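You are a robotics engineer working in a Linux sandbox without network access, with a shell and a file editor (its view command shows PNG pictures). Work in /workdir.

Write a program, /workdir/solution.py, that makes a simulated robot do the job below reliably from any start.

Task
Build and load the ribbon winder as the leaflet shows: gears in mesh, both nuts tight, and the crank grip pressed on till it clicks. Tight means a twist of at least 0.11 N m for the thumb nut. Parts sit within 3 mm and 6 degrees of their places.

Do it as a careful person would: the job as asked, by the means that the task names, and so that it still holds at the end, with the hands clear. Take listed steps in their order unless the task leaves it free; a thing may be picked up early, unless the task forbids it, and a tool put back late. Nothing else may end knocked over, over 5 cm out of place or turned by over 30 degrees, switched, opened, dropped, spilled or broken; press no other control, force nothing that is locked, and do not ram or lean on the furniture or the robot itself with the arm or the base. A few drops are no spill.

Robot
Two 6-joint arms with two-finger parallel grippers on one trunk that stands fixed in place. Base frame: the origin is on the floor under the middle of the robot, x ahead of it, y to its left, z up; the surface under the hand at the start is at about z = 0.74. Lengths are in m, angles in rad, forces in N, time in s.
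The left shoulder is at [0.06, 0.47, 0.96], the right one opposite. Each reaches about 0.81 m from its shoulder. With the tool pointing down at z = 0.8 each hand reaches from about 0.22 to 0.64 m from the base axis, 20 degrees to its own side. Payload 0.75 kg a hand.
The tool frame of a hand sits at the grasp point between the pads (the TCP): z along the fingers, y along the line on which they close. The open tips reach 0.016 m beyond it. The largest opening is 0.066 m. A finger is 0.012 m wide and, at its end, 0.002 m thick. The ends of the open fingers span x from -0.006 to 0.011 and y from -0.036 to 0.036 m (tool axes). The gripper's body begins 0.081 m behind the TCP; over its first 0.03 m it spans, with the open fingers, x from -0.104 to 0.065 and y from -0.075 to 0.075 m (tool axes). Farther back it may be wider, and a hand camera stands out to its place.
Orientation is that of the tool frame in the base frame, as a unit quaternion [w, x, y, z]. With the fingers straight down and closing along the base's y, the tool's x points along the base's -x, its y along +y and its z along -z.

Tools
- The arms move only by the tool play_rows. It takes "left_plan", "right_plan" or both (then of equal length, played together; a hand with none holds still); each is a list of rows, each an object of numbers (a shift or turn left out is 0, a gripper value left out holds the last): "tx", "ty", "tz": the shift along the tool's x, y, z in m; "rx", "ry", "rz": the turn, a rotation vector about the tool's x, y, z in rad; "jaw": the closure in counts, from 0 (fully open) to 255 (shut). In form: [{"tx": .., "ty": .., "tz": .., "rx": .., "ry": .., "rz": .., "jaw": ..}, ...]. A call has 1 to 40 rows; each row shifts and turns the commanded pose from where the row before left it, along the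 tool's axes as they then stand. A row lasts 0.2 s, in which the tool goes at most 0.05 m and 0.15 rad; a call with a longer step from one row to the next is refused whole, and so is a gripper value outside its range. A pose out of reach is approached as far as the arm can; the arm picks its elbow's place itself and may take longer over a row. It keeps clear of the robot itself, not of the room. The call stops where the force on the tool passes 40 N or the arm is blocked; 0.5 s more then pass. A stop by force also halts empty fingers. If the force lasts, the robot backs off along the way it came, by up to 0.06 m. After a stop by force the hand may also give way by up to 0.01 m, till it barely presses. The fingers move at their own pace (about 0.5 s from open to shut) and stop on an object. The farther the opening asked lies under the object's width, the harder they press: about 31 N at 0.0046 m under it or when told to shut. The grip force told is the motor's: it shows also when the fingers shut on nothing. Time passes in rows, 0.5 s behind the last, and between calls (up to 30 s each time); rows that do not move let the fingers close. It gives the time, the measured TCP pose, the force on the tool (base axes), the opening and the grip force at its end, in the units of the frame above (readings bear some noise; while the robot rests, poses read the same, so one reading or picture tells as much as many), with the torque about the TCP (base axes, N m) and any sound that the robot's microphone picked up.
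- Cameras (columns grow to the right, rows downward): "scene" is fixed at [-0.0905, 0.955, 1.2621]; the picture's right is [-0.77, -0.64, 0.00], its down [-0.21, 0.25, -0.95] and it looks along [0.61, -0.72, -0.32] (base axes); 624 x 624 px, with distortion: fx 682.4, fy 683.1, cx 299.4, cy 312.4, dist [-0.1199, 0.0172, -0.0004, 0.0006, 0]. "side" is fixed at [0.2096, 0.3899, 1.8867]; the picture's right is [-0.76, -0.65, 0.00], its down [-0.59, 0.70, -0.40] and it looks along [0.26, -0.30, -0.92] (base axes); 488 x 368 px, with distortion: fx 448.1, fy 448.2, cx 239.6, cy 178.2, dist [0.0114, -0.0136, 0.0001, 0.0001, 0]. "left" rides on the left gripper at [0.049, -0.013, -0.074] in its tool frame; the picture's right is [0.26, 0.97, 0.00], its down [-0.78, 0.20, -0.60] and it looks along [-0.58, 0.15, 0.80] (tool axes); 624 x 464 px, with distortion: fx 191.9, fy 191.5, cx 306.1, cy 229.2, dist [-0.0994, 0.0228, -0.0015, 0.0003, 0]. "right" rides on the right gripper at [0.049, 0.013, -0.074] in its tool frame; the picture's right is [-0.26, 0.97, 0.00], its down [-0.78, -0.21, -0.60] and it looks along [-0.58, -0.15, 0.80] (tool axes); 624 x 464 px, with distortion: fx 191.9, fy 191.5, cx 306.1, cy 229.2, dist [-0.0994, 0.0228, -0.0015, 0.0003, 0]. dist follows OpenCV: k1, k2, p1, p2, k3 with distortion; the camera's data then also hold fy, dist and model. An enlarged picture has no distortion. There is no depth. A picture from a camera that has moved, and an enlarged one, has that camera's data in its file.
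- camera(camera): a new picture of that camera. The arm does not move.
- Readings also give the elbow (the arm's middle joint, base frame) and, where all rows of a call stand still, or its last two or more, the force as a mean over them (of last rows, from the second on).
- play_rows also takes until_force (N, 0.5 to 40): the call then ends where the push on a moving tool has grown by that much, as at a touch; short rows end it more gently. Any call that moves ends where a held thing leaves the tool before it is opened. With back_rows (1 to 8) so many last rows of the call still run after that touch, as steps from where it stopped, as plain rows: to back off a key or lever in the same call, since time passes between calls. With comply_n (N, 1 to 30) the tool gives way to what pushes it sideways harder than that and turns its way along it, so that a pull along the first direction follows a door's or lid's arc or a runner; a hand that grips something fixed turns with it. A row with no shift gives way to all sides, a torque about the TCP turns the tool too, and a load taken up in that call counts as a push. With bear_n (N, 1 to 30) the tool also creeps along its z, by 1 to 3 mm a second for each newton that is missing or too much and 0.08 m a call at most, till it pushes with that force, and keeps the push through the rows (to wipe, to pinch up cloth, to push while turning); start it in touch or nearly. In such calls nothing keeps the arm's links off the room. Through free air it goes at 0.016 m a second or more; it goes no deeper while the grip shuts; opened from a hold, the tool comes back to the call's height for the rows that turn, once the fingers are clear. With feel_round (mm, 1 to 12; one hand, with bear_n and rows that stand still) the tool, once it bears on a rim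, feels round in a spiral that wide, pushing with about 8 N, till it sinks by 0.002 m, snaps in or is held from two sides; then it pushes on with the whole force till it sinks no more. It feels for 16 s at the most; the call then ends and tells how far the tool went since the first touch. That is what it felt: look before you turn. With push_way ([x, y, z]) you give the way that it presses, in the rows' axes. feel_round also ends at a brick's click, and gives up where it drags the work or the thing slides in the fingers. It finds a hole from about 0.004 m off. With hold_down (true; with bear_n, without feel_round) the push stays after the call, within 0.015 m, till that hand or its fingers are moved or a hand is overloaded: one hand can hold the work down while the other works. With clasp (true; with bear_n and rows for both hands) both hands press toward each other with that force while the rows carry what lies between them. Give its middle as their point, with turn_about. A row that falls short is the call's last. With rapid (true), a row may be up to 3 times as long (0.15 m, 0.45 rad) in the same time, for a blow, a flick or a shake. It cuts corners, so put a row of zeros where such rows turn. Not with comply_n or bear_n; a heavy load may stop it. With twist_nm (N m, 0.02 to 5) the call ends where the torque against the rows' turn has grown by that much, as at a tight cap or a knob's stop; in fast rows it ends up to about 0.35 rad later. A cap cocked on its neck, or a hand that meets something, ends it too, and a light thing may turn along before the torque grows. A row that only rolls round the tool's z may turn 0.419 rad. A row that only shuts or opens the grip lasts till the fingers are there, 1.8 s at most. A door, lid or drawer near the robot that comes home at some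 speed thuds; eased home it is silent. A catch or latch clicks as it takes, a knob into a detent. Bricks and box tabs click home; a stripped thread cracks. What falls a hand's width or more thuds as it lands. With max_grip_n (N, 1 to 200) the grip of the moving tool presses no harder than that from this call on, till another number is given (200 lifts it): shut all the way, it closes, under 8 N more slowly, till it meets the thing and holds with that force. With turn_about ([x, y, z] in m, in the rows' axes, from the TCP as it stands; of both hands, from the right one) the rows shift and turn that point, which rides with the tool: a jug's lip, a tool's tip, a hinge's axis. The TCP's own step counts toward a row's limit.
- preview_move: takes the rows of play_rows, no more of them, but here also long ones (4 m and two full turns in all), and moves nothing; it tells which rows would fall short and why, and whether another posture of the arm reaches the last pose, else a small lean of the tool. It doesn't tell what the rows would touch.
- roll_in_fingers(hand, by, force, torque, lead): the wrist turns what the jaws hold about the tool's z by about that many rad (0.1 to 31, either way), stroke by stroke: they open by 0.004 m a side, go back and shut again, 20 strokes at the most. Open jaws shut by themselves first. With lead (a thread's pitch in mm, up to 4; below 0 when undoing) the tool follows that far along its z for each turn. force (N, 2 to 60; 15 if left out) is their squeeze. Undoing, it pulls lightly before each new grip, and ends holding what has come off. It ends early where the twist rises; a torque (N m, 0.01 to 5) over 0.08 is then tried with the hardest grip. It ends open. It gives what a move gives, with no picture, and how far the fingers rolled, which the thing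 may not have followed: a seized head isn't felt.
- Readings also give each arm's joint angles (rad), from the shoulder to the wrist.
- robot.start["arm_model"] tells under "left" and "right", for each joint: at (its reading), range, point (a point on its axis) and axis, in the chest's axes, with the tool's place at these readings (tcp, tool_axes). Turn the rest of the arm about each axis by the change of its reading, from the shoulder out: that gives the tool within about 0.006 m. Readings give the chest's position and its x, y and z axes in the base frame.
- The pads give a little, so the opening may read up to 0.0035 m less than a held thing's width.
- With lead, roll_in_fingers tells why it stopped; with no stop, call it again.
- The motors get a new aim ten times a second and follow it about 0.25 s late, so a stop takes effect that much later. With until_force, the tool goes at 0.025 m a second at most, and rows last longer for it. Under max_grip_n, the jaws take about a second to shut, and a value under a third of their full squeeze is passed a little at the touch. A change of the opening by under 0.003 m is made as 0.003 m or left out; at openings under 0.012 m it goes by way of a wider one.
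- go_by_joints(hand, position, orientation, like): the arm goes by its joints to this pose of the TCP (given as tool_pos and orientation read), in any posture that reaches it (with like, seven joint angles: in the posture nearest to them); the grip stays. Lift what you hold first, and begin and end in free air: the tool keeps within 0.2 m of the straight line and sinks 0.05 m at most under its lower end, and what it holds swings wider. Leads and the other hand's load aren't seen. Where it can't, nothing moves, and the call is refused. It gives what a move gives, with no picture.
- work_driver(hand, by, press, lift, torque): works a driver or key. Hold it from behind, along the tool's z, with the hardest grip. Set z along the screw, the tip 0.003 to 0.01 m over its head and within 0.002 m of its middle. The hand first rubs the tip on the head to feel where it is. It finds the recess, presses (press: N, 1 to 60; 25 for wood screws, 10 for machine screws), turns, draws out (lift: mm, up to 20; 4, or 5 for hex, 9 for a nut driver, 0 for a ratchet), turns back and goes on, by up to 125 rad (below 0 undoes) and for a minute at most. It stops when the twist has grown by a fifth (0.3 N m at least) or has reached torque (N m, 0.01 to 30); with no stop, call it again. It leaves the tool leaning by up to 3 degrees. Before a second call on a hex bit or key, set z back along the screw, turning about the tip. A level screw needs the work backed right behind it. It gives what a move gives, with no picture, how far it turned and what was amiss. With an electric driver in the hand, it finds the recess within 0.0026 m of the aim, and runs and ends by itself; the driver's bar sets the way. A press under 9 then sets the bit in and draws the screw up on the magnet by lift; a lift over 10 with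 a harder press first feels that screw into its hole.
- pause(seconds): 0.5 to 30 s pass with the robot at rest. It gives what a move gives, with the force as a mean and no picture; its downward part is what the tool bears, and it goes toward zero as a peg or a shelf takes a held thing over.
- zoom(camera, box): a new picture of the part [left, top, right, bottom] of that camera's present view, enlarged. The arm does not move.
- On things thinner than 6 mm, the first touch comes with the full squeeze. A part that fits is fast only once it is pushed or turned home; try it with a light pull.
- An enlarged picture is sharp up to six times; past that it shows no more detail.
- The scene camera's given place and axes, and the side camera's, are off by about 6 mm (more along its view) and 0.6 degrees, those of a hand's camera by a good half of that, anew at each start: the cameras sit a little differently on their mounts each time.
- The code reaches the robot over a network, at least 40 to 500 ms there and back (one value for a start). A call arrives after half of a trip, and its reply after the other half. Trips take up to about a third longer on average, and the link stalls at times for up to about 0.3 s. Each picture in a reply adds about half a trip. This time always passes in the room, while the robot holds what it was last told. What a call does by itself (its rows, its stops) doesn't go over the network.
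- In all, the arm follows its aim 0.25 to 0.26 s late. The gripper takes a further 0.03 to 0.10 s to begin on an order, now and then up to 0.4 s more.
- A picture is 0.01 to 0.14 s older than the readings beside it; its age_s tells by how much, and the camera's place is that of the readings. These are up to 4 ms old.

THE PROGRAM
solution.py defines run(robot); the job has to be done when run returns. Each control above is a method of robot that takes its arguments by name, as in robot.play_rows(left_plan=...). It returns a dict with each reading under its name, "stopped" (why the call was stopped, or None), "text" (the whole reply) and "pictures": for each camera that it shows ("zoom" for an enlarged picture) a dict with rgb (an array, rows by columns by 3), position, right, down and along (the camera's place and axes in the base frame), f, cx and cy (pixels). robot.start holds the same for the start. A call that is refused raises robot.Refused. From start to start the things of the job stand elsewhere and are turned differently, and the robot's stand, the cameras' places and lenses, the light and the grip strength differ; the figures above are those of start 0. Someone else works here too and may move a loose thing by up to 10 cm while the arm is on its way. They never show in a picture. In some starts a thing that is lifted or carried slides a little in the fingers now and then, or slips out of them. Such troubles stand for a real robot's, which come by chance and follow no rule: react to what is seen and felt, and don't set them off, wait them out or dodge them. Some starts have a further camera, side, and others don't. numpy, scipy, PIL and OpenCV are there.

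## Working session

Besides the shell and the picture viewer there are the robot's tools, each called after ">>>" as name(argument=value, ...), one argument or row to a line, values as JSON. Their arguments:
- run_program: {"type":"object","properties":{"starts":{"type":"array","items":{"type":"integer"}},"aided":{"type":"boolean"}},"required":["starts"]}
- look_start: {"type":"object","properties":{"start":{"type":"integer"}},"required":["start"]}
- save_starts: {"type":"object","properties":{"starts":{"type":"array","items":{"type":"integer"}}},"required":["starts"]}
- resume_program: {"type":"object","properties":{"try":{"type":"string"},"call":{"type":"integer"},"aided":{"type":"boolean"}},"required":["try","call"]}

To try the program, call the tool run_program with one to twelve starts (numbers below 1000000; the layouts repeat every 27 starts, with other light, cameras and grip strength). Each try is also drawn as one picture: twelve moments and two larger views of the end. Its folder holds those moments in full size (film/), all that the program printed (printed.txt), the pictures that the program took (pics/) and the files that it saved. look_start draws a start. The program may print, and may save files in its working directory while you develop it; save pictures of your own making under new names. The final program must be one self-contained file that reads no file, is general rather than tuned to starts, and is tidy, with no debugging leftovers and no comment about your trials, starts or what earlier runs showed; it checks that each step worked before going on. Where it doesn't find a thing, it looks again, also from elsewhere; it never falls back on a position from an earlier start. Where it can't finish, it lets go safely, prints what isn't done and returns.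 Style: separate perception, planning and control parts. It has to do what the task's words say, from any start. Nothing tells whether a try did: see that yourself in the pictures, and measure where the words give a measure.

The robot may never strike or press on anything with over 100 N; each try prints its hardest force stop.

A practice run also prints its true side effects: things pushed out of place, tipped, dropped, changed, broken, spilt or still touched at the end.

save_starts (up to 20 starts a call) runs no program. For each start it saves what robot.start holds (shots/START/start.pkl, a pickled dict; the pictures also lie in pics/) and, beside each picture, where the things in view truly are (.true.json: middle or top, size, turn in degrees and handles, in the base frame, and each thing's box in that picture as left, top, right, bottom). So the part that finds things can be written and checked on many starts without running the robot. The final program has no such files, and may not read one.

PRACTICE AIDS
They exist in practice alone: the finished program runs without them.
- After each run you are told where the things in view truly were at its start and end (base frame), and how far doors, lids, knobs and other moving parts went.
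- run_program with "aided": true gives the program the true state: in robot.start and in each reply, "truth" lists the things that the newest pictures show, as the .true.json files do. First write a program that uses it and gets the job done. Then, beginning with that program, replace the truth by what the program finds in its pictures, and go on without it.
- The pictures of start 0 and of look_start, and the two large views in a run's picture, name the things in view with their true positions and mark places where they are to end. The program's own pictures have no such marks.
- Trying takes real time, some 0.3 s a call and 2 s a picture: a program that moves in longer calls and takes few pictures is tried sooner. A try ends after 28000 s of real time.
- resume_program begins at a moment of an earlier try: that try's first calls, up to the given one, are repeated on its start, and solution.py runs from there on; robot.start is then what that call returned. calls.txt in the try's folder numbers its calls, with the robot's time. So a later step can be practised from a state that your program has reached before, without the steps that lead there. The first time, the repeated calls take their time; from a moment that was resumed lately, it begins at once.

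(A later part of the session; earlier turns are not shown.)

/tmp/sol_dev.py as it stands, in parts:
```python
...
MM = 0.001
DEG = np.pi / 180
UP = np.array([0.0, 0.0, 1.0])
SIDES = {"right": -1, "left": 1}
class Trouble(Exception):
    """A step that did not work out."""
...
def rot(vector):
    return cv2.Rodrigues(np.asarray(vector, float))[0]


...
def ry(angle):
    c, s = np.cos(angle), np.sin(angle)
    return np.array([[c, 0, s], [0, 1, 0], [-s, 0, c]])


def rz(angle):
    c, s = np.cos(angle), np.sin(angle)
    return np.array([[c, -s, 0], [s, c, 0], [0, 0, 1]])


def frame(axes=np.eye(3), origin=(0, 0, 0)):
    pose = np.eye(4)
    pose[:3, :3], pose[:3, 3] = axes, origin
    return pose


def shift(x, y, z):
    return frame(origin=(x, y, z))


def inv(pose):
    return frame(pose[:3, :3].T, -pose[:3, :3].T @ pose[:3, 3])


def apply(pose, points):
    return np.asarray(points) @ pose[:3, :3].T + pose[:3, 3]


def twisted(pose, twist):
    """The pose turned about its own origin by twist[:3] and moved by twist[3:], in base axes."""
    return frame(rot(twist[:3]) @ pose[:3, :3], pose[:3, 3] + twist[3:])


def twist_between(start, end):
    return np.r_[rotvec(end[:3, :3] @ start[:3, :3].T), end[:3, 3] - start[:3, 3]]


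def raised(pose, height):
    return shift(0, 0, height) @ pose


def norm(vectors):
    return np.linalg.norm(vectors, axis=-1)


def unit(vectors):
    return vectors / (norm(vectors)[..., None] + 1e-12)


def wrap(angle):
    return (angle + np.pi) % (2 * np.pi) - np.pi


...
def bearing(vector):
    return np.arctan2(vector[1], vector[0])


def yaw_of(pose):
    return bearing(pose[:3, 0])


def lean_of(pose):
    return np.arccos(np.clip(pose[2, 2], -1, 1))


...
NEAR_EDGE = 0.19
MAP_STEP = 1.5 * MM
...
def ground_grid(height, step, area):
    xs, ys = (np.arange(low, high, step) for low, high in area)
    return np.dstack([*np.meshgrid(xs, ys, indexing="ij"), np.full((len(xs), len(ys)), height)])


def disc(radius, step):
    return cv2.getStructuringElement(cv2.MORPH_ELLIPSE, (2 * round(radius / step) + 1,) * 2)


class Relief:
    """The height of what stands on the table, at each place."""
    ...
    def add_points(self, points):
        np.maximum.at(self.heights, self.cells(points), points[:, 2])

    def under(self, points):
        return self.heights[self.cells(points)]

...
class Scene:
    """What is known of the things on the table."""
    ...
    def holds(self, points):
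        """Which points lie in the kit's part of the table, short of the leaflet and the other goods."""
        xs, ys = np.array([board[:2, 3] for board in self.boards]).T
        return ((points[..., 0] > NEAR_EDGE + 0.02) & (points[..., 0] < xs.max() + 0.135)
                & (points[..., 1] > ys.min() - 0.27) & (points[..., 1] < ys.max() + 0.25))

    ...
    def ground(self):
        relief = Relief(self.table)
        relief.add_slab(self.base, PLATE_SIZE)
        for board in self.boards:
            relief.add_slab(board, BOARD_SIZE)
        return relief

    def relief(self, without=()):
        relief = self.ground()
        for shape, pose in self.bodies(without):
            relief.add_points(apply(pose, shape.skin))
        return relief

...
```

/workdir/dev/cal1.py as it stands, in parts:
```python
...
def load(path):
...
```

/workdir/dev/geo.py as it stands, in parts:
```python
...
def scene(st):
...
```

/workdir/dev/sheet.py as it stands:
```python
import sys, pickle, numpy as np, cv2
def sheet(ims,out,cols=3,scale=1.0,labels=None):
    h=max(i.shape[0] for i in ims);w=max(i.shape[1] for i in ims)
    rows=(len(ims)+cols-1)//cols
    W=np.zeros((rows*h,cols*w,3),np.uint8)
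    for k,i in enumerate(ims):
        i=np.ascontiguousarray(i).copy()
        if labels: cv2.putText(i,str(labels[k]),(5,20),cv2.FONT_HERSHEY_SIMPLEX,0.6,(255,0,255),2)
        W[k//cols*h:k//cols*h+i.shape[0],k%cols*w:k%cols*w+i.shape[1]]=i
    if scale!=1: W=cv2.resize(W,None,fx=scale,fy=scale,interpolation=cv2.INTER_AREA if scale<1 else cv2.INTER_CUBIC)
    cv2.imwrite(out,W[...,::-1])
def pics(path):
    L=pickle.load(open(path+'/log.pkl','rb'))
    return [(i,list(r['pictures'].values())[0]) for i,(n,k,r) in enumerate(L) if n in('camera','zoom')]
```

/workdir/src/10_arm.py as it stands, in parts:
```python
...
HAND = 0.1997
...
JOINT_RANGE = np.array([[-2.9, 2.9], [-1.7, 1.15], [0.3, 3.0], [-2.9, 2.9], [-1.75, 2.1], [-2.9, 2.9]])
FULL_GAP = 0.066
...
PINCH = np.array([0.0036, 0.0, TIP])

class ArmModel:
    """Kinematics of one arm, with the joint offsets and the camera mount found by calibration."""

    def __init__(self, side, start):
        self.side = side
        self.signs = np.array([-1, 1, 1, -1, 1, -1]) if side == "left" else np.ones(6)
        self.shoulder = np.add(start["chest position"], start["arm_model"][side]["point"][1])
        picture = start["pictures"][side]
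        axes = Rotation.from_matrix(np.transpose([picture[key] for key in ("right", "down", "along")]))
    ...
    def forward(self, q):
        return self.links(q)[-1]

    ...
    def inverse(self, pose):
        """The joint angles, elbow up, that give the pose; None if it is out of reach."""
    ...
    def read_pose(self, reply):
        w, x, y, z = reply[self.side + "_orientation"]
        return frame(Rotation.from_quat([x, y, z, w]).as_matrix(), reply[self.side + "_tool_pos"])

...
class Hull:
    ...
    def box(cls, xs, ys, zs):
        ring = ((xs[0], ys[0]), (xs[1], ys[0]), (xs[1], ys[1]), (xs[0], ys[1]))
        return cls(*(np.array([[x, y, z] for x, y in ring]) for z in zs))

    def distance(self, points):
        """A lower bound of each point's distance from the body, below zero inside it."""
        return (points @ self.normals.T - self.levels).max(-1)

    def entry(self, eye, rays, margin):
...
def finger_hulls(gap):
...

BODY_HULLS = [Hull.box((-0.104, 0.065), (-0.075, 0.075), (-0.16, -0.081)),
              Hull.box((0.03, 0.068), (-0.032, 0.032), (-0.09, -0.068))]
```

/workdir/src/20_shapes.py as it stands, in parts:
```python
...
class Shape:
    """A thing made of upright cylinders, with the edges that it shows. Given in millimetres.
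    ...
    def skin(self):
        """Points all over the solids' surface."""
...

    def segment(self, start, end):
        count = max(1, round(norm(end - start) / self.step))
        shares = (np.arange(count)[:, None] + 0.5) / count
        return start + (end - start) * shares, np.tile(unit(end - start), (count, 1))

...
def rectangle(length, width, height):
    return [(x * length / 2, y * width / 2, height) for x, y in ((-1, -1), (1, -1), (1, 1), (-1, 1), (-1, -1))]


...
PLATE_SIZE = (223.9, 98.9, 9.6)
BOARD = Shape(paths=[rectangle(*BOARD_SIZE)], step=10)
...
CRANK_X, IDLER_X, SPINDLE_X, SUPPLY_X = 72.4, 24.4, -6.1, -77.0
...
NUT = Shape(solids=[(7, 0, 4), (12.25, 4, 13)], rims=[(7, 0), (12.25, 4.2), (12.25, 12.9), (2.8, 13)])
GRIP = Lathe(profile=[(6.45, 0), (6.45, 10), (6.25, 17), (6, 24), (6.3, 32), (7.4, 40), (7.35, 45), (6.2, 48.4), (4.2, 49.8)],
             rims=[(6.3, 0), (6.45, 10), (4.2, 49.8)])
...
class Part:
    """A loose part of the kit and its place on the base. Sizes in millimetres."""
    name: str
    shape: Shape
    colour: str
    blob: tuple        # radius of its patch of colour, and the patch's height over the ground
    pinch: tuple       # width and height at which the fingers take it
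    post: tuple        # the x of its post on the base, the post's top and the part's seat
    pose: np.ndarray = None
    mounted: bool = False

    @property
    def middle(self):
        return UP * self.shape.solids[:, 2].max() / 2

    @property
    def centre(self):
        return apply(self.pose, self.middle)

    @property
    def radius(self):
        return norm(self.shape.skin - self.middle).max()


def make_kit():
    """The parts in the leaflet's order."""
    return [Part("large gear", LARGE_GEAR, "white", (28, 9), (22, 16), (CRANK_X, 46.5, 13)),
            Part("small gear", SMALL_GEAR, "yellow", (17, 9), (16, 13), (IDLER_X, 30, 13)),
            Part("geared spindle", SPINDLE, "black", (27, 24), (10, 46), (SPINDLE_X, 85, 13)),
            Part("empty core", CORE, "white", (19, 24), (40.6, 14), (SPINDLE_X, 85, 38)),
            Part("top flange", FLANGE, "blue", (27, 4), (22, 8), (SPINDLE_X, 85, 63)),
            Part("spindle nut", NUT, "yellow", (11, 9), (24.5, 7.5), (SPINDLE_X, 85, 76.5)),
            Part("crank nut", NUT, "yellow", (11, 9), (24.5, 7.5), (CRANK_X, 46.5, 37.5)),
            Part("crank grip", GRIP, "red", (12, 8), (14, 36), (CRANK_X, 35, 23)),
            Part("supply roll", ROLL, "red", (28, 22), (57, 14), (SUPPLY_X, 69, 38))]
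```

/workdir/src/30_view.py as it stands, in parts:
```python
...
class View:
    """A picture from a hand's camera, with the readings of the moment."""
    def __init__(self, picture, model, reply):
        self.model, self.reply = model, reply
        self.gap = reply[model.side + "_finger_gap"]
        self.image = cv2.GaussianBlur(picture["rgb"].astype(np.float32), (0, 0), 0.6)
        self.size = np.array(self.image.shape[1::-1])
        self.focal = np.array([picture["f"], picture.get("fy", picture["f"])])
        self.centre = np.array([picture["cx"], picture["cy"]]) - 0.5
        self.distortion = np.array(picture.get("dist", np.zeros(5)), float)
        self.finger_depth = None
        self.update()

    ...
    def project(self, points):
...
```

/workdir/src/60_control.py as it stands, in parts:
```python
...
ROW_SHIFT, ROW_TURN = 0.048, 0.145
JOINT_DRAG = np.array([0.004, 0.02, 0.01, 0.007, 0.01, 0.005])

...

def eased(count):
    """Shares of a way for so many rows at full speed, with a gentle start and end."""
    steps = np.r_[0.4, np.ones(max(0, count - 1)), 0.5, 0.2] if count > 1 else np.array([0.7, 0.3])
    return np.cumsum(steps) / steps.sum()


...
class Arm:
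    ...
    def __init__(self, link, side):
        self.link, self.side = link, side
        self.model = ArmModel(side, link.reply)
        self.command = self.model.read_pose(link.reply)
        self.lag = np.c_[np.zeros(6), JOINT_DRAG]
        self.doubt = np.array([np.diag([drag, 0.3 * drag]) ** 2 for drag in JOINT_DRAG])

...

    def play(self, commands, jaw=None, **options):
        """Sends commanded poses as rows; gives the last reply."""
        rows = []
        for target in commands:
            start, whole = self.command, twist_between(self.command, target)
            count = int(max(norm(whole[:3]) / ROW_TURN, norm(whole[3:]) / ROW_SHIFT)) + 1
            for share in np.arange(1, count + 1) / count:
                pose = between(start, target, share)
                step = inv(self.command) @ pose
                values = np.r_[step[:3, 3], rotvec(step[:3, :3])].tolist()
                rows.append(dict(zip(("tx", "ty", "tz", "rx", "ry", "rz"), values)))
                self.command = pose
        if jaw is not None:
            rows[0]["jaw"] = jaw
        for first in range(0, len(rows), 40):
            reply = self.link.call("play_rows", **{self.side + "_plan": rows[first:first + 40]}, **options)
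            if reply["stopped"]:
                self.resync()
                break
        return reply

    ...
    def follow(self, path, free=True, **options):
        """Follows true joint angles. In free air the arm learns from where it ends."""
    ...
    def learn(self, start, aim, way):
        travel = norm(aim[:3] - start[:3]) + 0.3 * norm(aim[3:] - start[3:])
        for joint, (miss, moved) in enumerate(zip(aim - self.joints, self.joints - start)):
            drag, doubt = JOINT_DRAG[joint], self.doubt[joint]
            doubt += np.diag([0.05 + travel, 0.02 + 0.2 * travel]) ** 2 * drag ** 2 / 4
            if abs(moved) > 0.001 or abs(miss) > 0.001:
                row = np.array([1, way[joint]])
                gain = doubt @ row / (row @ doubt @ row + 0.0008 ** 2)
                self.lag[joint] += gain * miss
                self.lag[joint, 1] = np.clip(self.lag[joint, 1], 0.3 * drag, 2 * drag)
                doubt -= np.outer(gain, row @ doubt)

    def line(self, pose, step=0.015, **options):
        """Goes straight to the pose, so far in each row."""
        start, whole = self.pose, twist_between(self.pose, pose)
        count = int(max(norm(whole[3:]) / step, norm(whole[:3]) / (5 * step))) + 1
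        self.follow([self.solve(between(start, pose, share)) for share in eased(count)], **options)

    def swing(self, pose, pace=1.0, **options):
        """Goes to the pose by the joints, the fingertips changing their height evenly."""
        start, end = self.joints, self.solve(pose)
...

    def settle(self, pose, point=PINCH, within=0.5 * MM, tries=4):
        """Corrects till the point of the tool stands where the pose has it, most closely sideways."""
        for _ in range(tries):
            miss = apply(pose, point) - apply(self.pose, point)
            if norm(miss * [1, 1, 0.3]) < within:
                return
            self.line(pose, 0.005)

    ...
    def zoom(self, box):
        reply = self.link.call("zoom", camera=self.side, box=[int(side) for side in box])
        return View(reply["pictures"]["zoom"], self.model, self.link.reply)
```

```bash
cd /workdir; cat > src/50_plan.py <<'E'

# ======================================================================================
# Planning
# ======================================================================================

MARGINS = (0.012, 0.006, 0.003, 0.0015)
OPENING = 0.016
RELEASE = 0.008
UPRIGHT_REACH = 0.565


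def hand_pose(point, yaw, tilt=0.0):
    """The tool with its fingertips about the point, tilted outward along the heading."""
    axes = rz(yaw) @ ry(np.pi - tilt)
    return frame(axes, np.asarray(point) - axes @ PINCH)


def between(start, end, share):
    return twisted(start, twist_between(start, end) * share)


@functools.cache
def gripper_skin(millimetres):
    """Points all over the gripper at that opening, in the tool frame."""
    fingers = [hull.skin(step) for hull, step in zip(finger_hulls(millimetres * MM), (1.5 * MM, 4 * MM) * 2)]
    return np.vstack(fingers + [hull.skin(5 * MM) for hull in BODY_HULLS]).astype(np.float32)


class Room:
    """Tells how near a pose brings the gripper, coming from above, to what a relief holds."""

    def __init__(self, relief, margins=MARGINS):
        self.relief, self.top = relief, relief.heights.max()
        self.grown = {margin: cv2.dilate(relief.heights, disc(margin, MAP_STEP)) for margin in margins}

    def clearance(self, pose, gap, load=np.zeros((0, 3)), headroom=1.2 * MM):
        points = apply(pose, np.vstack([gripper_skin(round(min(gap, FULL_GAP) / MM)), load]))
        points = points[points[:, 2] < self.top + headroom]
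        cells = self.relief.cells(points)
        return next((margin for margin, heights in self.grown.items()
                     if (points[:, 2] > heights[cells] + headroom).all()), 0)


def strain(model, pose, lift=0.07):
    """How awkward the arm's posture is at the pose and above it; infinite where it can't get there."""
    worst = 0
    for height in (0, lift):
        q = model.inverse(raised(pose, height))
        if q is None or (abs(q - JOINT_RANGE.mean(1)) > np.ptp(JOINT_RANGE, axis=1) / 2 - 0.08).any() or q[4] < 0.15:
            return np.inf
        worst = max(worst, 8 * max(0, 0.95 - q[2]) ** 2 + 0.15 * q[5] ** 2 + 0.5 * q[3] ** 2 + 4 * max(0, 0.5 - q[4]))
    return worst


def pose_cost(model, room, pose, gap, own=None):
    """The cost of having the open gripper at the pose: posture, tilt and nearness to things."""
    tilt = np.arccos(np.clip(-pose[2, 2], -1, 1))
    if tilt > 56 * DEG or abs(pose[2, 1]) > 0.5:
        return np.inf
    cost = strain(model, pose) + tilt ** 2 + 8 * pose[2, 1] ** 2
    if cost == np.inf or own and not (own.clearance(pose, gap) and own.clearance(pose, gap - OPENING + RELEASE)):
        return np.inf
    clearance = room.clearance(pose, gap)
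    return cost + 0.005 / clearance if clearance else np.inf


@dataclass
class Move:
    """How one arm takes a part and puts it somewhere."""
    cost: float
    side: str
    width: float
    take: np.ndarray       # the tool's poses
    put: np.ndarray
    goal: np.ndarray       # the part's pose when it is put


def grasps(part, coaxial):
    """Ways to pinch a part, each as the tool's pose in the part's frame and the width pinched."""
    width, height = np.array(part.pinch) * MM
    if coaxial:
        return [(hand_pose((-PINCH[0], 0, height - 1.5 * MM), 0), width)]
    tilts = range(0, 51, 10) if lean_of(part.pose) < 10 * DEG else range(-130, 131, 10)
    ways = [(hand_pose(height * UP, 0, tilt * DEG) @ shift(0, 0, 1.5 * MM), width) for tilt in tilts]
    if part.shape is GRIP:
        across = frame(rot((np.pi / 2, 0, 0)), part.middle)
        ways += [(across @ hand_pose((0, 0, 0), yaw), 2 * part.middle[2]) for yaw in (0, np.pi)]
    return ways


def plan_move(scene, models, part, goals, coaxial=False):
    """The cheapest way to bring a part to one of the goals, each a pose with a cost of its own."""
    room, alone = Room(scene.relief([part])), Relief(0)
    alone.add_points(apply(part.pose, part.shape.skin))
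    own = Room(alone, MARGINS[-1:])
    spins = [frame(rz(angle)) for angle in np.arange(-180, 180, 12) * DEG]
    moves = []
    for model, (grasp, width) in itertools.product(models, grasps(part, coaxial)):
        gap = width + OPENING
        takes = [part.pose @ spin @ grasp for spin in spins]
        costs = [pose_cost(model, room, take, gap, own) for take in takes]
        if min(costs) < min((move.cost for move in moves), default=np.inf):
            cost, goal = min(((extra + pose_cost(model, room, goal @ spin @ grasp, gap), goal @ spin)
                              for goal, extra in goals for spin in spins), key=lambda put: put[0])
            moves.append(Move(min(costs) + cost, model.side, width, takes[np.argmin(costs)], goal @ grasp, goal))
    return min((move for move in moves if move.cost < np.inf), key=lambda move: move.cost, default=None)


def staging_spots(scene, part, keep_out):
    """A few free places on the bare table, the handiest for the right arm first."""
    heights = cv2.dilate(scene.relief([part]).heights, disc(0.055, MAP_STEP))
    spots = ground_grid(scene.table, 0.02, ((0.27, 0.46), (-0.44, 0.45))).reshape(-1, 3)
    spots = spots[heights[scene.ground().cells(spots)] < scene.table + MM]
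    spots = sorted((spot for spot in spots if not keep_out(spot, 0.05)), key=lambda spot: norm(spot[:2] - (0.33, -0.28)))
    chosen = []
    for spot in spots:
        if all(norm(spot - other) > 0.11 for other in chosen):
            chosen.append(spot)
    return chosen


def plan_staging(scene, models, part, keep_out):
    """A move that stands the part upright near the robot or, failing that, lays the crank grip out for it."""
    spots = staging_spots(scene, part, keep_out)
    for spot in spots[:2] if part.shape is GRIP else spots:
        if move := plan_move(scene, models, part, [(shift(*spot), 0)]):
            return move
    for spot in spots if part.shape is GRIP else ():
        outward = bearing(spot - min((model.shoulder for model in models), key=lambda at: norm(at - spot)))
        lying = [(frame(rz(outward + turn) @ ry(-89 * DEG), spot + 7 * MM * UP) @ shift(*-part.middle), turn ** 2)
                 for turn in np.arange(-90, 91, 30) * DEG]
        if move := plan_move(scene, models, part, lying):
            return move
    return None


def plate_covers(pose, points, margin):
    local = apply(inv(pose), points)[..., :2]
    return norm(np.maximum(abs(local) - np.array(PLATE_SIZE[:2]) * MM / 2, 0)) < margin


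def base_in_reach(models, base, slack=0.0):
    """Whether the right hand reaches both studs from straight above, and the left its posts at a slant."""
    posts = apply(base, np.array([[x, 0, 0] for x in (CRANK_X, SPINDLE_X, SUPPLY_X)]) * MM)
    right, left = (norm((posts - model.shoulder)[:, :2]) for model in models)
    return right[:2].max() < UPRIGHT_REACH - 0.01 + slack and left[1:].max() < 0.68 + slack


def plan_drag(scene, models):
    """Poses of the base along the way to where the hands reach its posts, clear of the boards."""
    rims = np.vstack([apply(board, BOARD.points) for board in scene.boards])
    corners = np.array(rectangle(*PLATE_SIZE)) * MM
    start, ways = scene.base, []
    for x, y in ground_grid(0, 0.01, ((0.27, 0.46), (-0.16, 0.08))).reshape(-1, 3)[:, :2]:
        end = frame(start[:3, :3], (x, y, start[2, 3]))
        if base_in_reach(models, end) and apply(end, corners)[:, 0].min() > NEAR_EDGE + 0.02:
            for bend in (0, 0.5, 1):
                knee = frame(start[:3, :3], start[:3, 3] + (bend * (x - start[0, 3]), 0, 0))
                way = [between(a, b, share) for a, b in ((start, knee), (knee, end)) for share in (0.25, 0.5, 0.75, 1)]
                tight = sum(plate_covers(pose, rims, margin).any() / margin
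                            for pose in way[1:] if pose[0, 3] < start[0, 3] - 0.01 for margin in (0.002, 0.012, 0.03))
                ways.append((norm(end[:3, 3] - start[:3, 3]) + 0.01 * bend + 0.0003 * tight, way))
    if not ways:
        raise Trouble("there is no place for the base within reach")
    return min(ways, key=lambda way: way[0])[1]


def plan_towing_grasp(scene, models):
    """The arm and the tool's pose for pulling the base by its tall shaft, as low as can be."""
    room = Room(scene.relief())
    shaft = apply(scene.base, (SPINDLE_X * MM, 0, 0))
    options = []
    for model, height, turn, tilt in itertools.product(models, (36, 44, 52, 62), range(-30, 31, 10), range(0, 51, 5)):
        heading = bearing(shaft - model.shoulder) + turn * DEG
        pose = hand_pose(shaft + height * MM * UP, heading, tilt * DEG) @ shift(0, 0, 8 * MM)
        options.append((pose_cost(model, room, pose, 0.024) + height / 15 + (turn / 30) ** 2, model.side, pose))
    cost, side, pose = min(options, key=lambda option: option[0])
    if cost == np.inf:
        raise Trouble("the base is out of reach")
    return side, pose


def eased(count):
    """Shares of a way for so many rows at full speed, with a gentle start and end."""
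    steps = np.r_[0.4, np.ones(max(0, count - 1)), 0.5, 0.2] if count > 1 else np.array([0.7, 0.3])
    return np.cumsum(steps) / steps.sum()


def joints_for(model, pose):
    q = model.inverse(pose)
    if q is None:
        raise Trouble(f"the {model.side} arm cannot reach that far")
    return q


def joints_toward(model, pose):
    """Joint angles for the pose or, where the arm would be all but stretched, for one nearer the shoulder."""
    wrist = pose[:3, 3] - HAND * pose[:3, 2] - model.shoulder
    excess = norm(wrist[:2]) - np.sqrt(0.6035 ** 2 - wrist[2] ** 2)
    return joints_for(model, shift(*(-max(0, excess) * unit(wrist[:2])), 0) @ pose)


def straight_path(model, start, end, step):
    """Joint angles, row by row, that take the tool straight from one pose to another."""
    whole = twist_between(start, end)
    count = int(max(norm(whole[3:]) / step, norm(whole[:3]) / (5 * step))) + 1
    return [joints_toward(model, between(start, end, share)) for share in eased(count)]


def swing_path(model, start, end):
    """Joint angles, row by row, that turn evenly while the fingertips change their height evenly."""
    first, last = joints_toward(model, start), joints_toward(model, end)
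    heights = apply(start, PINCH)[2], apply(end, PINCH)[2]
    rough = [model.forward(q) for q in np.linspace(first, last, 9)]
    lengths = sum(norm(twist_between(a, b).reshape(2, 3)) for a, b in itertools.pairwise(rough))
    path = []
    for share in eased(int(max(lengths / [0.12, 0.035])) + 1):
        q = first + (last - first) * share
        passed = model.forward(q)
        level = joints_toward(model, raised(passed, np.interp(share, (0, 1), heights) - apply(passed, PINCH)[2]))
        path.append(q if abs(level - q).max() > 0.5 else level)
    return path


def plan_travel(model, room, start, end, gap, load=np.zeros((0, 3))):
    """A path up from one pose, across as low as is safe, and down to another."""
    tips = apply(start, PINCH)[2], apply(end, PINCH)[2]
    for level in min(tips) + np.arange(0, 0.2, 0.015):
        up, over = (raised(pose, max(0, level - tip)) for pose, tip in zip((start, end), tips))
        across = swing_path(model, up, over)
        poses = [model.forward(q) for a, b in itertools.pairwise(across) for q in (a, (a + b) / 2)]
        if all(room.clearance(pose, gap, load, 0.012) == MARGINS[0] for pose in poses):
            return ((straight_path(model, start, up, 0.015) if level > tips[0] else []) + across
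                    + (straight_path(model, over, end, 0.015) if level > tips[1] else []))
    raise Trouble("there is no free way for the arm")
E
python - <<'E'
s=open('src/10_arm.py').read()
s=s.replace('''    def distance(self, points):
        """A lower bound of each point's distance from the body, below zero inside it."""
        return (points @ self.normals.T - self.levels).max(-1)
''','''    def skin(self, step):
        """Points all over the body's faces."""
        def spread(start, end):
            return np.linspace(start, end, int(np.max(norm(end - start)) / step) + 2).reshape(-1, 3)
        front, back = self.corners[:4], self.corners[4:]
        faces = [(front[i - 1], front[i], back[i - 1], back[i]) for i in range(4)] + [(*front[:2], *front[:1:-1])]
        return np.vstack([spread(*np.split(spread(np.array([a, c]), np.array([b, d])).reshape(-1, 2, 3), 2, 1))
                          for a, b, c, d in faces])
''')
s=s.replace("Hull.box((-0.104, 0.065), (-0.075, 0.075), (-0.16, -0.081))","Hull.box((-0.107, 0.068), (-0.078, 0.078), (-0.14, -0.078))")
open('src/10_arm.py','w').write(s)

s=open('src/20_shapes.py').read()
s=s.replace('''    def segment(self''','''    def joined(self, shape, pose):
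        """This shape with another, upright one standing in it."""
        whole = Shape.__new__(Shape)
        solids = shape.solids.copy()
        solids[:, 1:3] += pose[2, 3]
        solids[:, 3:] = solids[:, 3:] @ pose[:2, :2].T + pose[:2, 3]
        whole.step, whole.solids = self.step, np.vstack([self.solids, solids])
        whole.points = np.vstack([self.points, apply(pose, shape.points)])
        whole.tangents = np.vstack([self.tangents, shape.tangents @ pose[:3, :3].T])
        return whole

    def segment(self''')
s=s.replace("(28, 9), (22, 16)","(28, 9), (22, 17)").replace("(17, 9), (16, 13)","(17, 9), (16, 14)").replace("(27, 4), (22, 8)","(27, 4), (22, 9)").replace("(24.5, 7.5)","(24.5, 9)").replace("(19, 24), (40.6, 14)","(19, 24), (40.6, 15)").replace("(57, 14)","(57, 15)")
open('src/20_shapes.py','w').write(s)

s=open('src/30_view.py').read()
s=s.replace('''        self.image = cv2.GaussianBlur(picture["rgb"].astype(np.float32), (0, 0), 0.6)
        self.size = np.array(self.image.shape[1::-1])
''','''        self.image = cv2.GaussianBlur(picture["rgb"].astype(np.float32), (0, 0), 0.6)
        self.size = np.array(self.image.shape[1::-1])
''')
open('src/30_view.py','w').write(s)

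s=open('src/60_control.py').read()
s=s.replace("np.array([0.004, 0.02, 0.01, 0.007, 0.01, 0.005])","np.array([0.003, 0.02, 0.005, 0.004, 0.005, 0.005])")
a=s.index('def eased');b=s.index('class Arm')
s=s[:a]+s[b:]
a=s.index('    @property\n    def joints');b=s.index('    def play')
s=s[:a]+'''    @property
    def joints(self):
        return self.model.inverse(self.model.read_pose(self.link.reply)) + self.model.offsets

    @property
    def gap(self):
        return self.link.reply[self.side + "_finger_gap"]

'''+s[b:]
s=s.replace("0.0008 ** 2","0.002 ** 2")
a=s.index('    def line');b=s.index('    def settle')
s=s[:a]+'''    def line(self, pose, step=0.015, **options):
        """Goes straight to the pose, so far in each row."""
        self.follow(straight_path(self.model, self.pose, pose, step), **options)

    def swing(self, pose):
        self.follow(swing_path(self.model, self.pose, pose))

'''+s[b:]
s=s.replace("within=0.5 * MM, tries=4","within=0.7 * MM, tries=4")
s+='''
    def zoom_on(self, points):
        """An enlarged picture that takes in all the points."""
        whole = View(self.lens, self.model, self.link.reply)
        pixels = np.clip(whole.project(points), 0, whole.size)
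        half = np.clip(np.ptp(pixels, axis=0) / whole.size, 1 / 6, 1).max() * whole.size / 2
        middle = np.clip((pixels.min(0) + pixels.max(0)) / 2, half, whole.size - half)
        return self.zoom(np.r_[middle - half, middle + half])
'''
s=s.replace("        self.command = self.model.read_pose(link.reply)\n","        self.lens = link.reply[\"pictures\"][side]\n        self.command = self.model.read_pose(link.reply)\n")
open('src/60_control.py','w').write(s)
E
cat > dev/t.py <<'E'
from load import *
D=pickle.load(open('dev/cal007.pkl','rb'));S=pickle.load(open('dev/scenes007.pkl','rb'))
print(len(gripper_skin(20)))
st=pickle.load(open('shots/0/start.pkl','rb'));M=[ArmModel(h,st) for h in SIDES]
def ds(T): return '%.0f/%.0f'%(np.arccos(-T[2,2])/DEG,wrap(yaw_of(T)+np.pi)/DEG)
for k,(poses,base,P) in S.items():
    sc=Scene(poses[:2],base)
    for p,T in zip(sc.parts,P): p.pose=T
    t0=time.time();way=plan_drag(sc,M);side,T=plan_towing_grasp(sc,M);t1=time.time()
    print(k,'base',base[:2,3],round(yaw_of(base)/DEG),'->',way[3][:2,3],way[-1][:2,3],side,ds(T),round((apply(T,PINCH)[2]-sc.table)/MM),'t%.1f'%(t1-t0),'inway',[p.name for p in sc.parts if any(plate_covers(w,p.centre,p.radius+.012) for w in way)])
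    sc.base=way[-1];out=[]
    for p in sc.parts:
        goal=sc.base@shift(p.post[0]*MM+(.022 if p.shape is GRIP else 0),0,p.post[2]*MM);co=p.shape in(NUT,GRIP)
        for i in range(4):
            m=plan_move(sc,M,p,[(goal,0)],co)
            if m: break
            m=plan_staging(sc,M,p,lambda a,b:False)
            if not m: break
            out.append('(%s %s>%s %.1f)'%(m.side[0],ds(m.take),ds(m.put),m.cost));p.pose=m.goal
        out.append('%s:%s'%(p.name[:7],m and '%s %s>%s %.1f'%(m.side[0],ds(m.take),ds(m.put),m.cost)));p.pose=goal
    print('   ',' '.join(out),'t%.1f'%(time.time()-t1))
E
python dev/t.py
```

```text
14109
0 base [ 0.58 -0.  ] 11 -> [ 0.58 -0.  ] [ 0.35 -0.07] left 40/-43 30 t0.7 inway []
    large g:r 20/4>20/47 1.1 small g:r 0/24>0/35 1.3 geared :l 20/-24>20/-61 1.5 empty c:l 20/-48>20/-61 1.2 top fla:l 20/-12>20/-61 1.1 (r 10/12>10/108 1.5) spindle:r 0/36>0/59 0.8 (r 40/84>40/156 3.4) crank n:r 0/36>0/47 0.8 (r 40/-23>50/-72 4.6) crank g:r 0/36>0/47 1.0 supply :l 10/-24>10/-37 1.1 t3.7
1 base [0.54 0.01] -114 -> [0.38 0.01] [ 0.38 -0.03] right 35/45 29 t1.0 inway []
    large g:r 10/41>10/54 1.3 small g:r 10/12>10/54 1.3 geared :l 20/-24>20/-54 1.5 empty c:l 10/-24>10/-54 0.9 top fla:l 10/-12>10/-54 1.0 spindle:r 0/24>0/54 0.9 crank n:r 0/24>0/54 0.8 (r 1/39>1/35 0.8) (r 1/35>1/35 0.8) (r 1/35>1/35 0.8) (r 1/35>1/35 0.8) crank g:r 1/35>1/35 0.8 supply :l 0/-12>0/-102 1.0 t6.8
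2 base [0.62 0.02] -22 -> [0.62 0.02] [ 0.36 -0.03] left 45/-39 46 t0.4 inway []
    large g:r 20/20>20/50 1.2 small g:r 0/12>0/2 1.4 geared :l 30/-24>30/-82 2.0 empty c:l 10/-24>10/-34 0.9 top fla:l 10/-12>10/-58 0.9 spindle:r 0/24>0/50 0.8 crank n:r 0/12>0/50 0.8 crank g:None supply :l 0/-12>0/-58 0.8 t2.5
3 base [ 0.55 -0.07] -76 -> [ 0.55 -0.07] [ 0.45 -0.09] right 20/40 28 t1.2 inway ['spindle nut', 'crank grip']
    large g:r 0/43>0/32 0.9 small g:r 0/12>0/104 1.0 geared :l 30/-36>30/-52 2.1 empty c:l 30/-12>30/-52 1.8 top fla:l 30/-0>30/-52 1.9 (l 40/-84>40/-60 3.9) spindle:r 0/60>0/44 0.8 crank n:r 0/12>0/32 0.8 crank g:None supply :l 20/-48>20/-64 1.3 t5.8
4 base [0.52 0.07] 171 -> [0.52 0.07] [ 0.39 -0.03] left 20/-40 28 t0.5 inway []
    large g:r 20/54>20/63 1.2 small g:r 0/24>0/15 1.3 geared :l 20/-24>20/-57 1.5 empty c:l 20/-48>20/-33 1.3 top fla:l 20/-12>20/-57 1.1 spindle:r 0/36>0/51 0.9 (r 10/36>10/96 1.6) crank n:r 0/36>0/63 0.8 crank g:None supply :l 20/-36>20/-45 2.2 t3.2
5 base [ 0.55 -0.07] -86 -> [ 0.55 -0.07] [ 0.44 -0.08] right 25/40 29 t1.3 inway ['crank grip']
    large g:r 10/39>10/34 0.9 small g:r 0/12>0/82 1.3 geared :l 30/-36>30/-50 1.8 empty c:l 30/-72>30/-50 1.9 top fla:l 30/-0>30/-50 1.7 spindle:r 0/24>0/46 0.9 crank n:r 0/12>0/34 0.8 crank g:None supply :l 20/-48>20/-74 1.3 t4.9
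7 base [0.54 0.01] -119 -> [0.38 0.01] [ 0.38 -0.03] right 35/45 29 t1.0 inway []
    large g:r 10/23>10/49 0.9 small g:r 0/24>0/49 1.3 geared :l 10/-24>10/-59 1.3 empty c:l 10/-24>10/-59 0.9 top fla:l 10/-12>10/-59 1.0 spindle:r 0/24>0/49 0.9 (r 40/0>40/156 3.3) crank n:r 0/36>0/49 0.8 (r 6/-5>6/-55 1.2) (r 1/35>1/35 0.8) (r 1/35>1/35 0.8) (r 1/35>1/35 0.8) crank g:r 1/35>1/35 0.8 supply :l 0/-12>0/-107 1.1 t7.0
8 base [ 0.52 -0.08] -123 -> [ 0.52 -0.08] [ 0.44 -0.08] right 15/41 28 t0.9 inway []
    large g:r 0/28>0/45 0.8 small g:r 0/12>0/45 1.3 geared :l 30/-36>30/-51 1.8 empty c:l 30/-60>30/-51 1.8 top fla:l 30/0>30/-51 1.7 spindle:r 0/0>0/45 0.9 crank n:r 0/12>0/45 0.8 (r 49/-121>40/12 3.2) crank g:r 0/36>0/45 0.8 supply :l 20/-0>20/-75 2.5 t2.5
9 base [0.52 0.04] -87 -> [0.52 0.04] [ 0.36 -0.01] left 20/-43 28 t1.8 inway ['crank nut']
    large g:r 10/47>10/57 0.9 small g:r 10/12>10/57 1.3 geared :l 10/-24>10/-63 1.3 empty c:l 10/-24>10/-63 0.9 top fla:l 10/-12>10/-63 0.9 spindle:r 0/24>0/57 0.9 crank n:r 0/12>0/57 1.3 (r 6/86>6/-55 1.8) (r 1/35>1/35 0.8) (r 1/35>1/35 0.8) (r 1/35>1/35 0.8) crank g:r 1/35>1/35 0.8 supply :l 0/-12>0/-75 0.9 t7.8
10 base [0.55 0.01] 107 -> [0.31 0.01] [ 0.31 -0.04] left 35/-43 29 t0.4 inway []
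    large g:r 10/47>10/59 0.9 small g:r 10/12>10/95 1.4 geared :l 20/-24>20/-61 1.5 empty c:l 10/-24>10/-61 0.9 top fla:l 10/-12>10/-61 0.9 spindle:r 0/24>0/59 0.8 crank n:r 0/84>0/59 1.5 (r 40/28>50/-72 4.0) crank g:r 0/36>0/71 1.0 supply :l 20/-48>20/-73 1.7 t2.4
```

```bash
cd /workdir; python - <<'E'
s=open('src/50_plan.py').read()
a=s.index('def staging_spots');b=s.index('def plate_covers')
s=s[:a]+'''def staging_spots(scene, models, part, keep_out):
    """A few free, flat places, each with a cost for how unhandy it is for the right arm."""
    ground, patch = scene.ground(), disc(0.045, MAP_STEP)
    rough = cv2.dilate(scene.relief([part]).heights, patch) - cv2.erode(ground.heights, patch)
    spots = ground_grid(0, 0.015, ((0.26, 0.6), (-0.5, 0.45))).reshape(-1, 3)
    spots[:, 2] = ground.under(spots)
    spots = spots[(rough[ground.cells(spots)] < MM) & scene.holds(spots) & ~plate_covers(scene.base, spots, 0.05)]
    spots = spots[~keep_out(spots, 0.05)]
    away = norm((spots - models[0].shoulder)[:, :2])
    costs = 8 * abs(away - 0.47) + 30 * np.maximum(away - 0.53, 0) + 2 * norm((spots - scene.base[:3, 3])[:, :2])
    chosen = []
    for index in np.argsort(costs):
        if all(norm(spots[index] - other) > 0.1 for other, _ in chosen):
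            chosen.append((spots[index], costs[index]))
    return chosen


def lying_goals(scene, models, part, spot):
    """Ways to lay the crank grip at the spot, each with the cost of then taking it so that it can be stood up."""
    room, goals = Room(scene.relief([part])), []
    for yaw in np.arange(0, 360, 30) * DEG:
        goal = frame(rz(yaw) @ ry(89 * DEG), spot + 7 * MM * UP) @ shift(*-part.middle)
        takes = [goal @ hand_pose(part.pinch[1] * MM * UP, spin, tilt * DEG) for spin in (0, np.pi) for tilt in (-40, 50)]
        goals.append((goal, min(pose_cost(model, room, take, 0.03) for model in models for take in takes)))
    return [goal for goal in goals if goal[1] < np.inf]


def plan_staging(scene, models, part, keep_out):
    """A move that stands the part upright near the robot or, failing that, lays the crank grip out for it."""
    spots = staging_spots(scene, models, part, keep_out)
    for some in (spots[:3], spots[3:]):
        move = plan_move(scene, models, part, [(shift(*spot), cost) for spot, cost in some])
        if move is None and part.shape is GRIP:
            move = plan_move(scene, models, part, [(goal, cost + then) for spot, cost in some[:3]
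                                                   for goal, then in lying_goals(scene, models, part, spot)])
        if move:
            return move
    return None


'''+s[b:]
s=s.replace("range(-130, 131, 10)","range(-140, 141, 10)").replace("        if min(costs) < min((move","        if goals and min(costs) < min((move")
s=s.replace('''            cost, goal = min(((extra + pose_cost(model, room, goal @ spin @ grasp, gap), goal @ spin)
                              for goal, extra in goals for spin in spins), key=lambda put: put[0])''','''            cost, goal = min(((extra + pose_cost(model, room, goal @ spin @ grasp, gap), goal @ spin)
                              for goal, extra in goals for spin in spins), key=lambda put: put[0])''')
open('src/50_plan.py','w').write(s)
s=open('dev/t.py').read()
s=s.replace("lambda a,b:False","lambda a,b:np.zeros(len(a),bool)").replace("    sc.base=way[-1];out=[]","""    out=[];ko=lambda P,m:np.any([plate_covers(w,P,m) for w in way],0)
    for p in sc.parts:
        if ko(p.centre,p.radius+.012): m=plan_staging(sc,M,p,ko);out.append('[%s %s>%s %.1f %s]'%(m.side[0],ds(m.take),ds(m.put),m.cost,m.goal[:2,3]));p.pose=m.goal
    sc.base=way[-1]""")
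s=s.replace("        out.append('%s:%s'","        if co: out.append('%s:%s'").replace(";p.pose=goal\n","\n        p.pose=goal\n").replace("    print(k,'base'","    0 and print(k,'base'").replace("print('   ',","print(k,")
open('dev/t.py','w').write(s)
E
python dev/t.py
```

```text
14109
0 (r 10/12>10/48 1.4) spindle:r 0/48>0/59 0.8 (r 40/84>40/132 3.7) crank n:r 0/24>0/47 0.8 (r 40/-23>50/96 4.8) crank g:r 0/24>0/47 1.0 t5.1
1 spindle:r 0/24>0/54 0.9 crank n:r 0/24>0/54 0.8 (r 1/39>1/0 2.7) (l 39/0>50/-168 3.8) crank g:r 0/60>0/54 0.8 t5.8
2 spindle:r 0/24>0/50 0.8 crank n:r 0/12>0/50 0.8 crank g:None t2.7
3 [l 20/-48>20/-60 1.5 [ 0.32 -0.08]] [r 6/87>6/90 2.7 [ 0.24 -0.05]] spindle:r 0/60>0/44 0.8 crank n:r 0/12>0/32 0.8 (r 6/90>6/30 2.6) (r 49/120>40/108 3.6) crank g:r 0/48>0/32 0.8 t13.0
4 spindle:r 0/36>0/51 0.9 (r 10/36>10/48 1.5) crank n:r 0/48>0/63 0.8 crank g:None t4.2
5 [r 9/-21>9/120 2.7 [ 0.33 -0.1 ]] spindle:r 0/24>0/46 0.9 crank n:r 0/12>0/34 0.8 (r 39/120>50/-60 3.6) crank g:r 0/60>0/34 0.8 t7.1
7 spindle:r 0/24>0/49 0.9 (r 40/0>40/-36 3.4) crank n:r 0/60>0/49 0.8 (r 6/-5>6/60 2.5) (r 39/-30>50/-36 3.7) crank g:r 0/60>0/49 0.8 t5.9
8 spindle:r 0/0>0/45 0.9 crank n:r 0/12>0/45 0.8 (r 39/59>50/-48 3.5) crank g:r 0/60>0/45 0.8 t2.2
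9 [r 0/48>0/36 1.4 [ 0.46 -0.21]] spindle:r 0/24>0/57 0.9 crank n:r 0/36>0/57 0.8 (r 6/86>6/60 3.1) (r 39/-30>50/-48 3.6) crank g:r 0/60>0/45 0.8 t4.3
10 spindle:r 0/24>0/59 0.8 crank n:r 0/84>0/59 1.5 (r 40/28>50/96 4.3) crank g:r 0/24>0/71 1.0 t1.8
```

```bash
cd /workdir; cat > dev/t2.py <<'E'
from load import *
S=pickle.load(open('dev/scenes007.pkl','rb'))
st=pickle.load(open('shots/0/start.pkl','rb'));M=[ArmModel(h,st) for h in SIDES]
def ds(T): return '%.0f/%.0f'%(np.arccos(-T[2,2])/DEG,wrap(yaw_of(T)+np.pi)/DEG)
for k in(4,2):
    poses,base,P=S[k];sc=Scene(poses[:2],base);p=sc.parts[7];p.pose=P[7];sc.base=plan_drag(sc,M)[-1]
    print(p.centre,p.pose[:3,2],norm((p.centre-M[0].shoulder)[:2]),poses[0][:3,3],yaw_of(poses[0])/DEG);room=Room(sc.relief([p]));alone=Relief(0);alone.add_points(apply(p.pose,p.shape.skin));own=Room(alone,MARGINS[-1:])
    for g,w in grasps(p,False):
        for a in np.arange(-180,180,12)*DEG:
            T=p.pose@frame(rz(a))@g
            if T[2,2]<-.55 and abs(T[2,1])<.5 and strain(M[0],T)<9: print(ds(T),round(w/MM),'side %.2f'%T[2,1],'%.1f'%strain(M[0],T),room.clearance(T,w+OPENING),own.clearance(T,w+OPENING),own.clearance(T,w+RELEASE),'low %.1f'%((apply(T,gripper_skin(30))[:,2].min()-sc.table)/MM))
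E
python dev/t2.py; python - <<'E'
import json,glob
for k in range(20):
    T=json.load(open(glob.glob('/workdir/shots/%d/pics/*scene.true.json'%k)[0]))
    T=T if isinstance(T,list) else T.get('things',T)
    o=[]
    for t in T:
        if t['name'] in('crank grip','thumb nut'):
            c=t['centre'];o.append('%s(%.2f,%.2f,%.0f) d%.2f t%s y%s'%(t['name'][0],c[0],c[1],c[2]*1000-740,((c[0]-.06)**2+(c[1]+.47)**2)**.5,t.get('tilt',0),t.get('yaw') if t['name'][0]=='c' else ''))
    print(k,' '.join(o))
E
```

```text
[ 0.64 -0.07  0.75] [0.58 0.82 0.03] 0.7019791680914473 [ 0.55 -0.23  0.74] 0.48048151093367203
[ 0.68 -0.11  0.76] [ 0.32 -0.95  0.01] 0.7176247891553026 [ 0.6  -0.25  0.74] 4.711637634196699
0 t(0.40,0.12,7) d0.68 t0 y t(0.62,-0.31,20) d0.58 t0 y c(0.39,-0.28,7) d0.38 t89 y-113.0
1 t(0.44,-0.26,20) d0.44 t0 y t(0.53,-0.26,20) d0.52 t0 y c(0.39,-0.27,7) d0.38 t89 y-176.0
2 t(0.54,-0.41,7) d0.48 t0 y t(0.57,-0.25,20) d0.56 t0 y c(0.69,-0.10,14) d0.73 t110 y97.0
3 t(0.42,0.03,7) d0.62 t0 y t(0.50,-0.35,20) d0.46 t0 y c(0.46,-0.20,7) d0.48 t89 y83.0
4 t(0.55,-0.12,20) d0.61 t0 y t(0.49,-0.19,20) d0.51 t0 y c(0.64,-0.07,7) d0.70 t89 y152.0
5 t(0.54,-0.27,20) d0.52 t0 y t(0.49,-0.35,20) d0.45 t0 y c(0.41,-0.17,7) d0.46 t89 y-119.0
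6 t(0.72,-0.33,7) d0.67 t0 y t(0.54,-0.28,20) d0.51 t0 y c(0.42,-0.30,18) d0.40 t120 y162.0
7 t(0.69,-0.19,12) d0.69 t56 y t(0.51,-0.23,20) d0.51 t0 y c(0.39,-0.23,7) d0.41 t89 y177.0
8 t(0.55,-0.46,20) d0.49 t0 y t(0.51,-0.41,20) d0.45 t0 y c(0.43,-0.40,21) d0.38 t88 y158.0
9 t(0.44,-0.09,7) d0.53 t0 y t(0.58,-0.27,20) d0.56 t0 y c(0.59,-0.39,7) d0.54 t89 y-92.0
10 t(0.47,-0.38,10) d0.42 t38 y t(0.53,-0.29,20) d0.50 t0 y c(0.70,-0.39,7) d0.65 t89 y121.0
11 t(0.44,0.10,7) d0.69 t0 y t(0.53,-0.21,20) d0.54 t0 y c(0.53,-0.38,7) d0.47 t89 y145.0
12 t(0.53,-0.25,20) d0.52 t0 y t(0.62,-0.40,20) d0.57 t0 y c(0.50,-0.32,21) d0.47 t88 y-126.0
13 t(0.67,-0.38,20) d0.62 t0 y t(0.55,-0.36,20) d0.50 t0 y c(0.58,-0.50,7) d0.52 t89 y163.0
14 t(0.43,-0.29,20) d0.41 t0 y t(0.49,-0.31,20) d0.46 t0 y c(0.61,-0.17,21) d0.63 t88 y-53.0
15 t(0.71,-0.28,7) d0.67 t0 y t(0.50,-0.29,20) d0.48 t0 y c(0.48,-0.26,21) d0.47 t88 y175.0
16 t(0.45,-0.20,20) d0.47 t0 y t(0.58,-0.30,20) d0.55 t0 y c(0.68,-0.11,7) d0.71 t89 y165.0
17 t(0.61,-0.37,20) d0.56 t0 y t(0.53,-0.25,20) d0.52 t0 y c(0.53,-0.19,21) d0.55 t88 y-93.0
18 t(0.54,-0.18,20) d0.56 t0 y t(0.50,-0.28,20) d0.48 t0 y c(0.71,-0.27,7) d0.68 t89 y-145.0
19 t(0.41,-0.34,7) d0.37 t0 y t(0.57,-0.35,20) d0.52 t0 y c(0.72,-0.37,7) d0.67 t89 y130.0
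```

```bash
cd /workdir; cat >> dev/t2.py <<'E'
    for g,w in grasps(p,False):
        for a in np.arange(-180,180,12)*DEG:
            T=p.pose@frame(rz(a))@g
            if T[2,2]<-.55 and abs(T[2,1])<.15 and M[0].inverse(T) is not None: print(ds(T),round(w/MM),M[0].inverse(T),M[0].inverse(raised(T,.07)))
print(M[0].shoulder)
E
python dev/t2.py | head -20
```

```text
[ 0.64 -0.07  0.75] [0.58 0.82 0.03] 0.7019791680914473 [ 0.55 -0.23  0.74] 0.48048151093367203
52/-125 14 [0.51 1.14 0.97 1.11 0.39 1.78] [0.51 0.99 1.02 0.91 0.44 1.99]
42/-125 14 [0.53 1.18 0.78 0.54 0.57 2.35] [0.53 1.04 0.81 0.46 0.66 2.44]
32/-125 14 [0.55 1.39 0.26 0.25 0.98 2.65] None
42/55 14 [ 0.53  1.2   0.73  0.51  0.6  -0.75] [ 0.53  1.07  0.75  0.44  0.69 -0.67]
52/55 14 [ 0.51  1.14  0.94  1.05  0.4  -1.3 ] [ 0.51  0.99  0.99  0.87  0.45 -1.1 ]
[ 0.68 -0.11  0.76] [ 0.32 -0.95  0.01] 0.7176247891553026 [ 0.6  -0.25  0.74] 4.711637634196699
42/-161 50 [ 0.57  1.14  0.83 -0.37  0.49 -2.63] [ 0.57  1.01  0.84 -0.3   0.6  -2.71]
54/-161 50 [ 0.58  1.09  1.05 -1.26  0.22 -1.74] [ 0.58  0.94  1.1  -0.89  0.27 -2.12]
42/19 50 [ 0.57  1.15  0.78 -0.34  0.52  0.48] [ 0.57  1.03  0.78 -0.28  0.63  0.41]
54/19 50 [ 0.58  1.09  1.03 -1.15  0.23  1.29] [ 0.58  0.95  1.07 -0.82  0.29  0.94]
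[ 0.06 -0.47  0.96]
```

```bash
cd /workdir; python - <<'E'
import pickle
st=pickle.load(open('shots/0/start.pkl','rb'))
for h in('right','left'): print(st['arm_model'][h]['range'],st['arm_model'][h]['axis'][1],st['arm_model'][h]['at'])
E
```

```text
[[-3.05433, 3.05433], [-1.81514, 1.22173], [0.0, 0.0], [0.03491, 3.10669], [-3.05433, 3.05433], [-1.8326, 2.19911], [-3.05433, 3.05433]] [-0.766, 0.6428, 0.0] [0.87266, 0.09948, 0.0, 1.43798, 0.00105, 1.61583, 0.86987]
[[-3.05433, 3.05433], [-1.81514, 1.22173], [0.0, 0.0], [0.03491, 3.10669], [-3.05433, 3.05433], [-1.8326, 2.19911], [-3.05433, 3.05433]] [-0.6649, 0.7469, 0.0] [-0.72728, 0.04136, 0.0, 1.56626, -0.0014, 1.57132, -0.72798]
```

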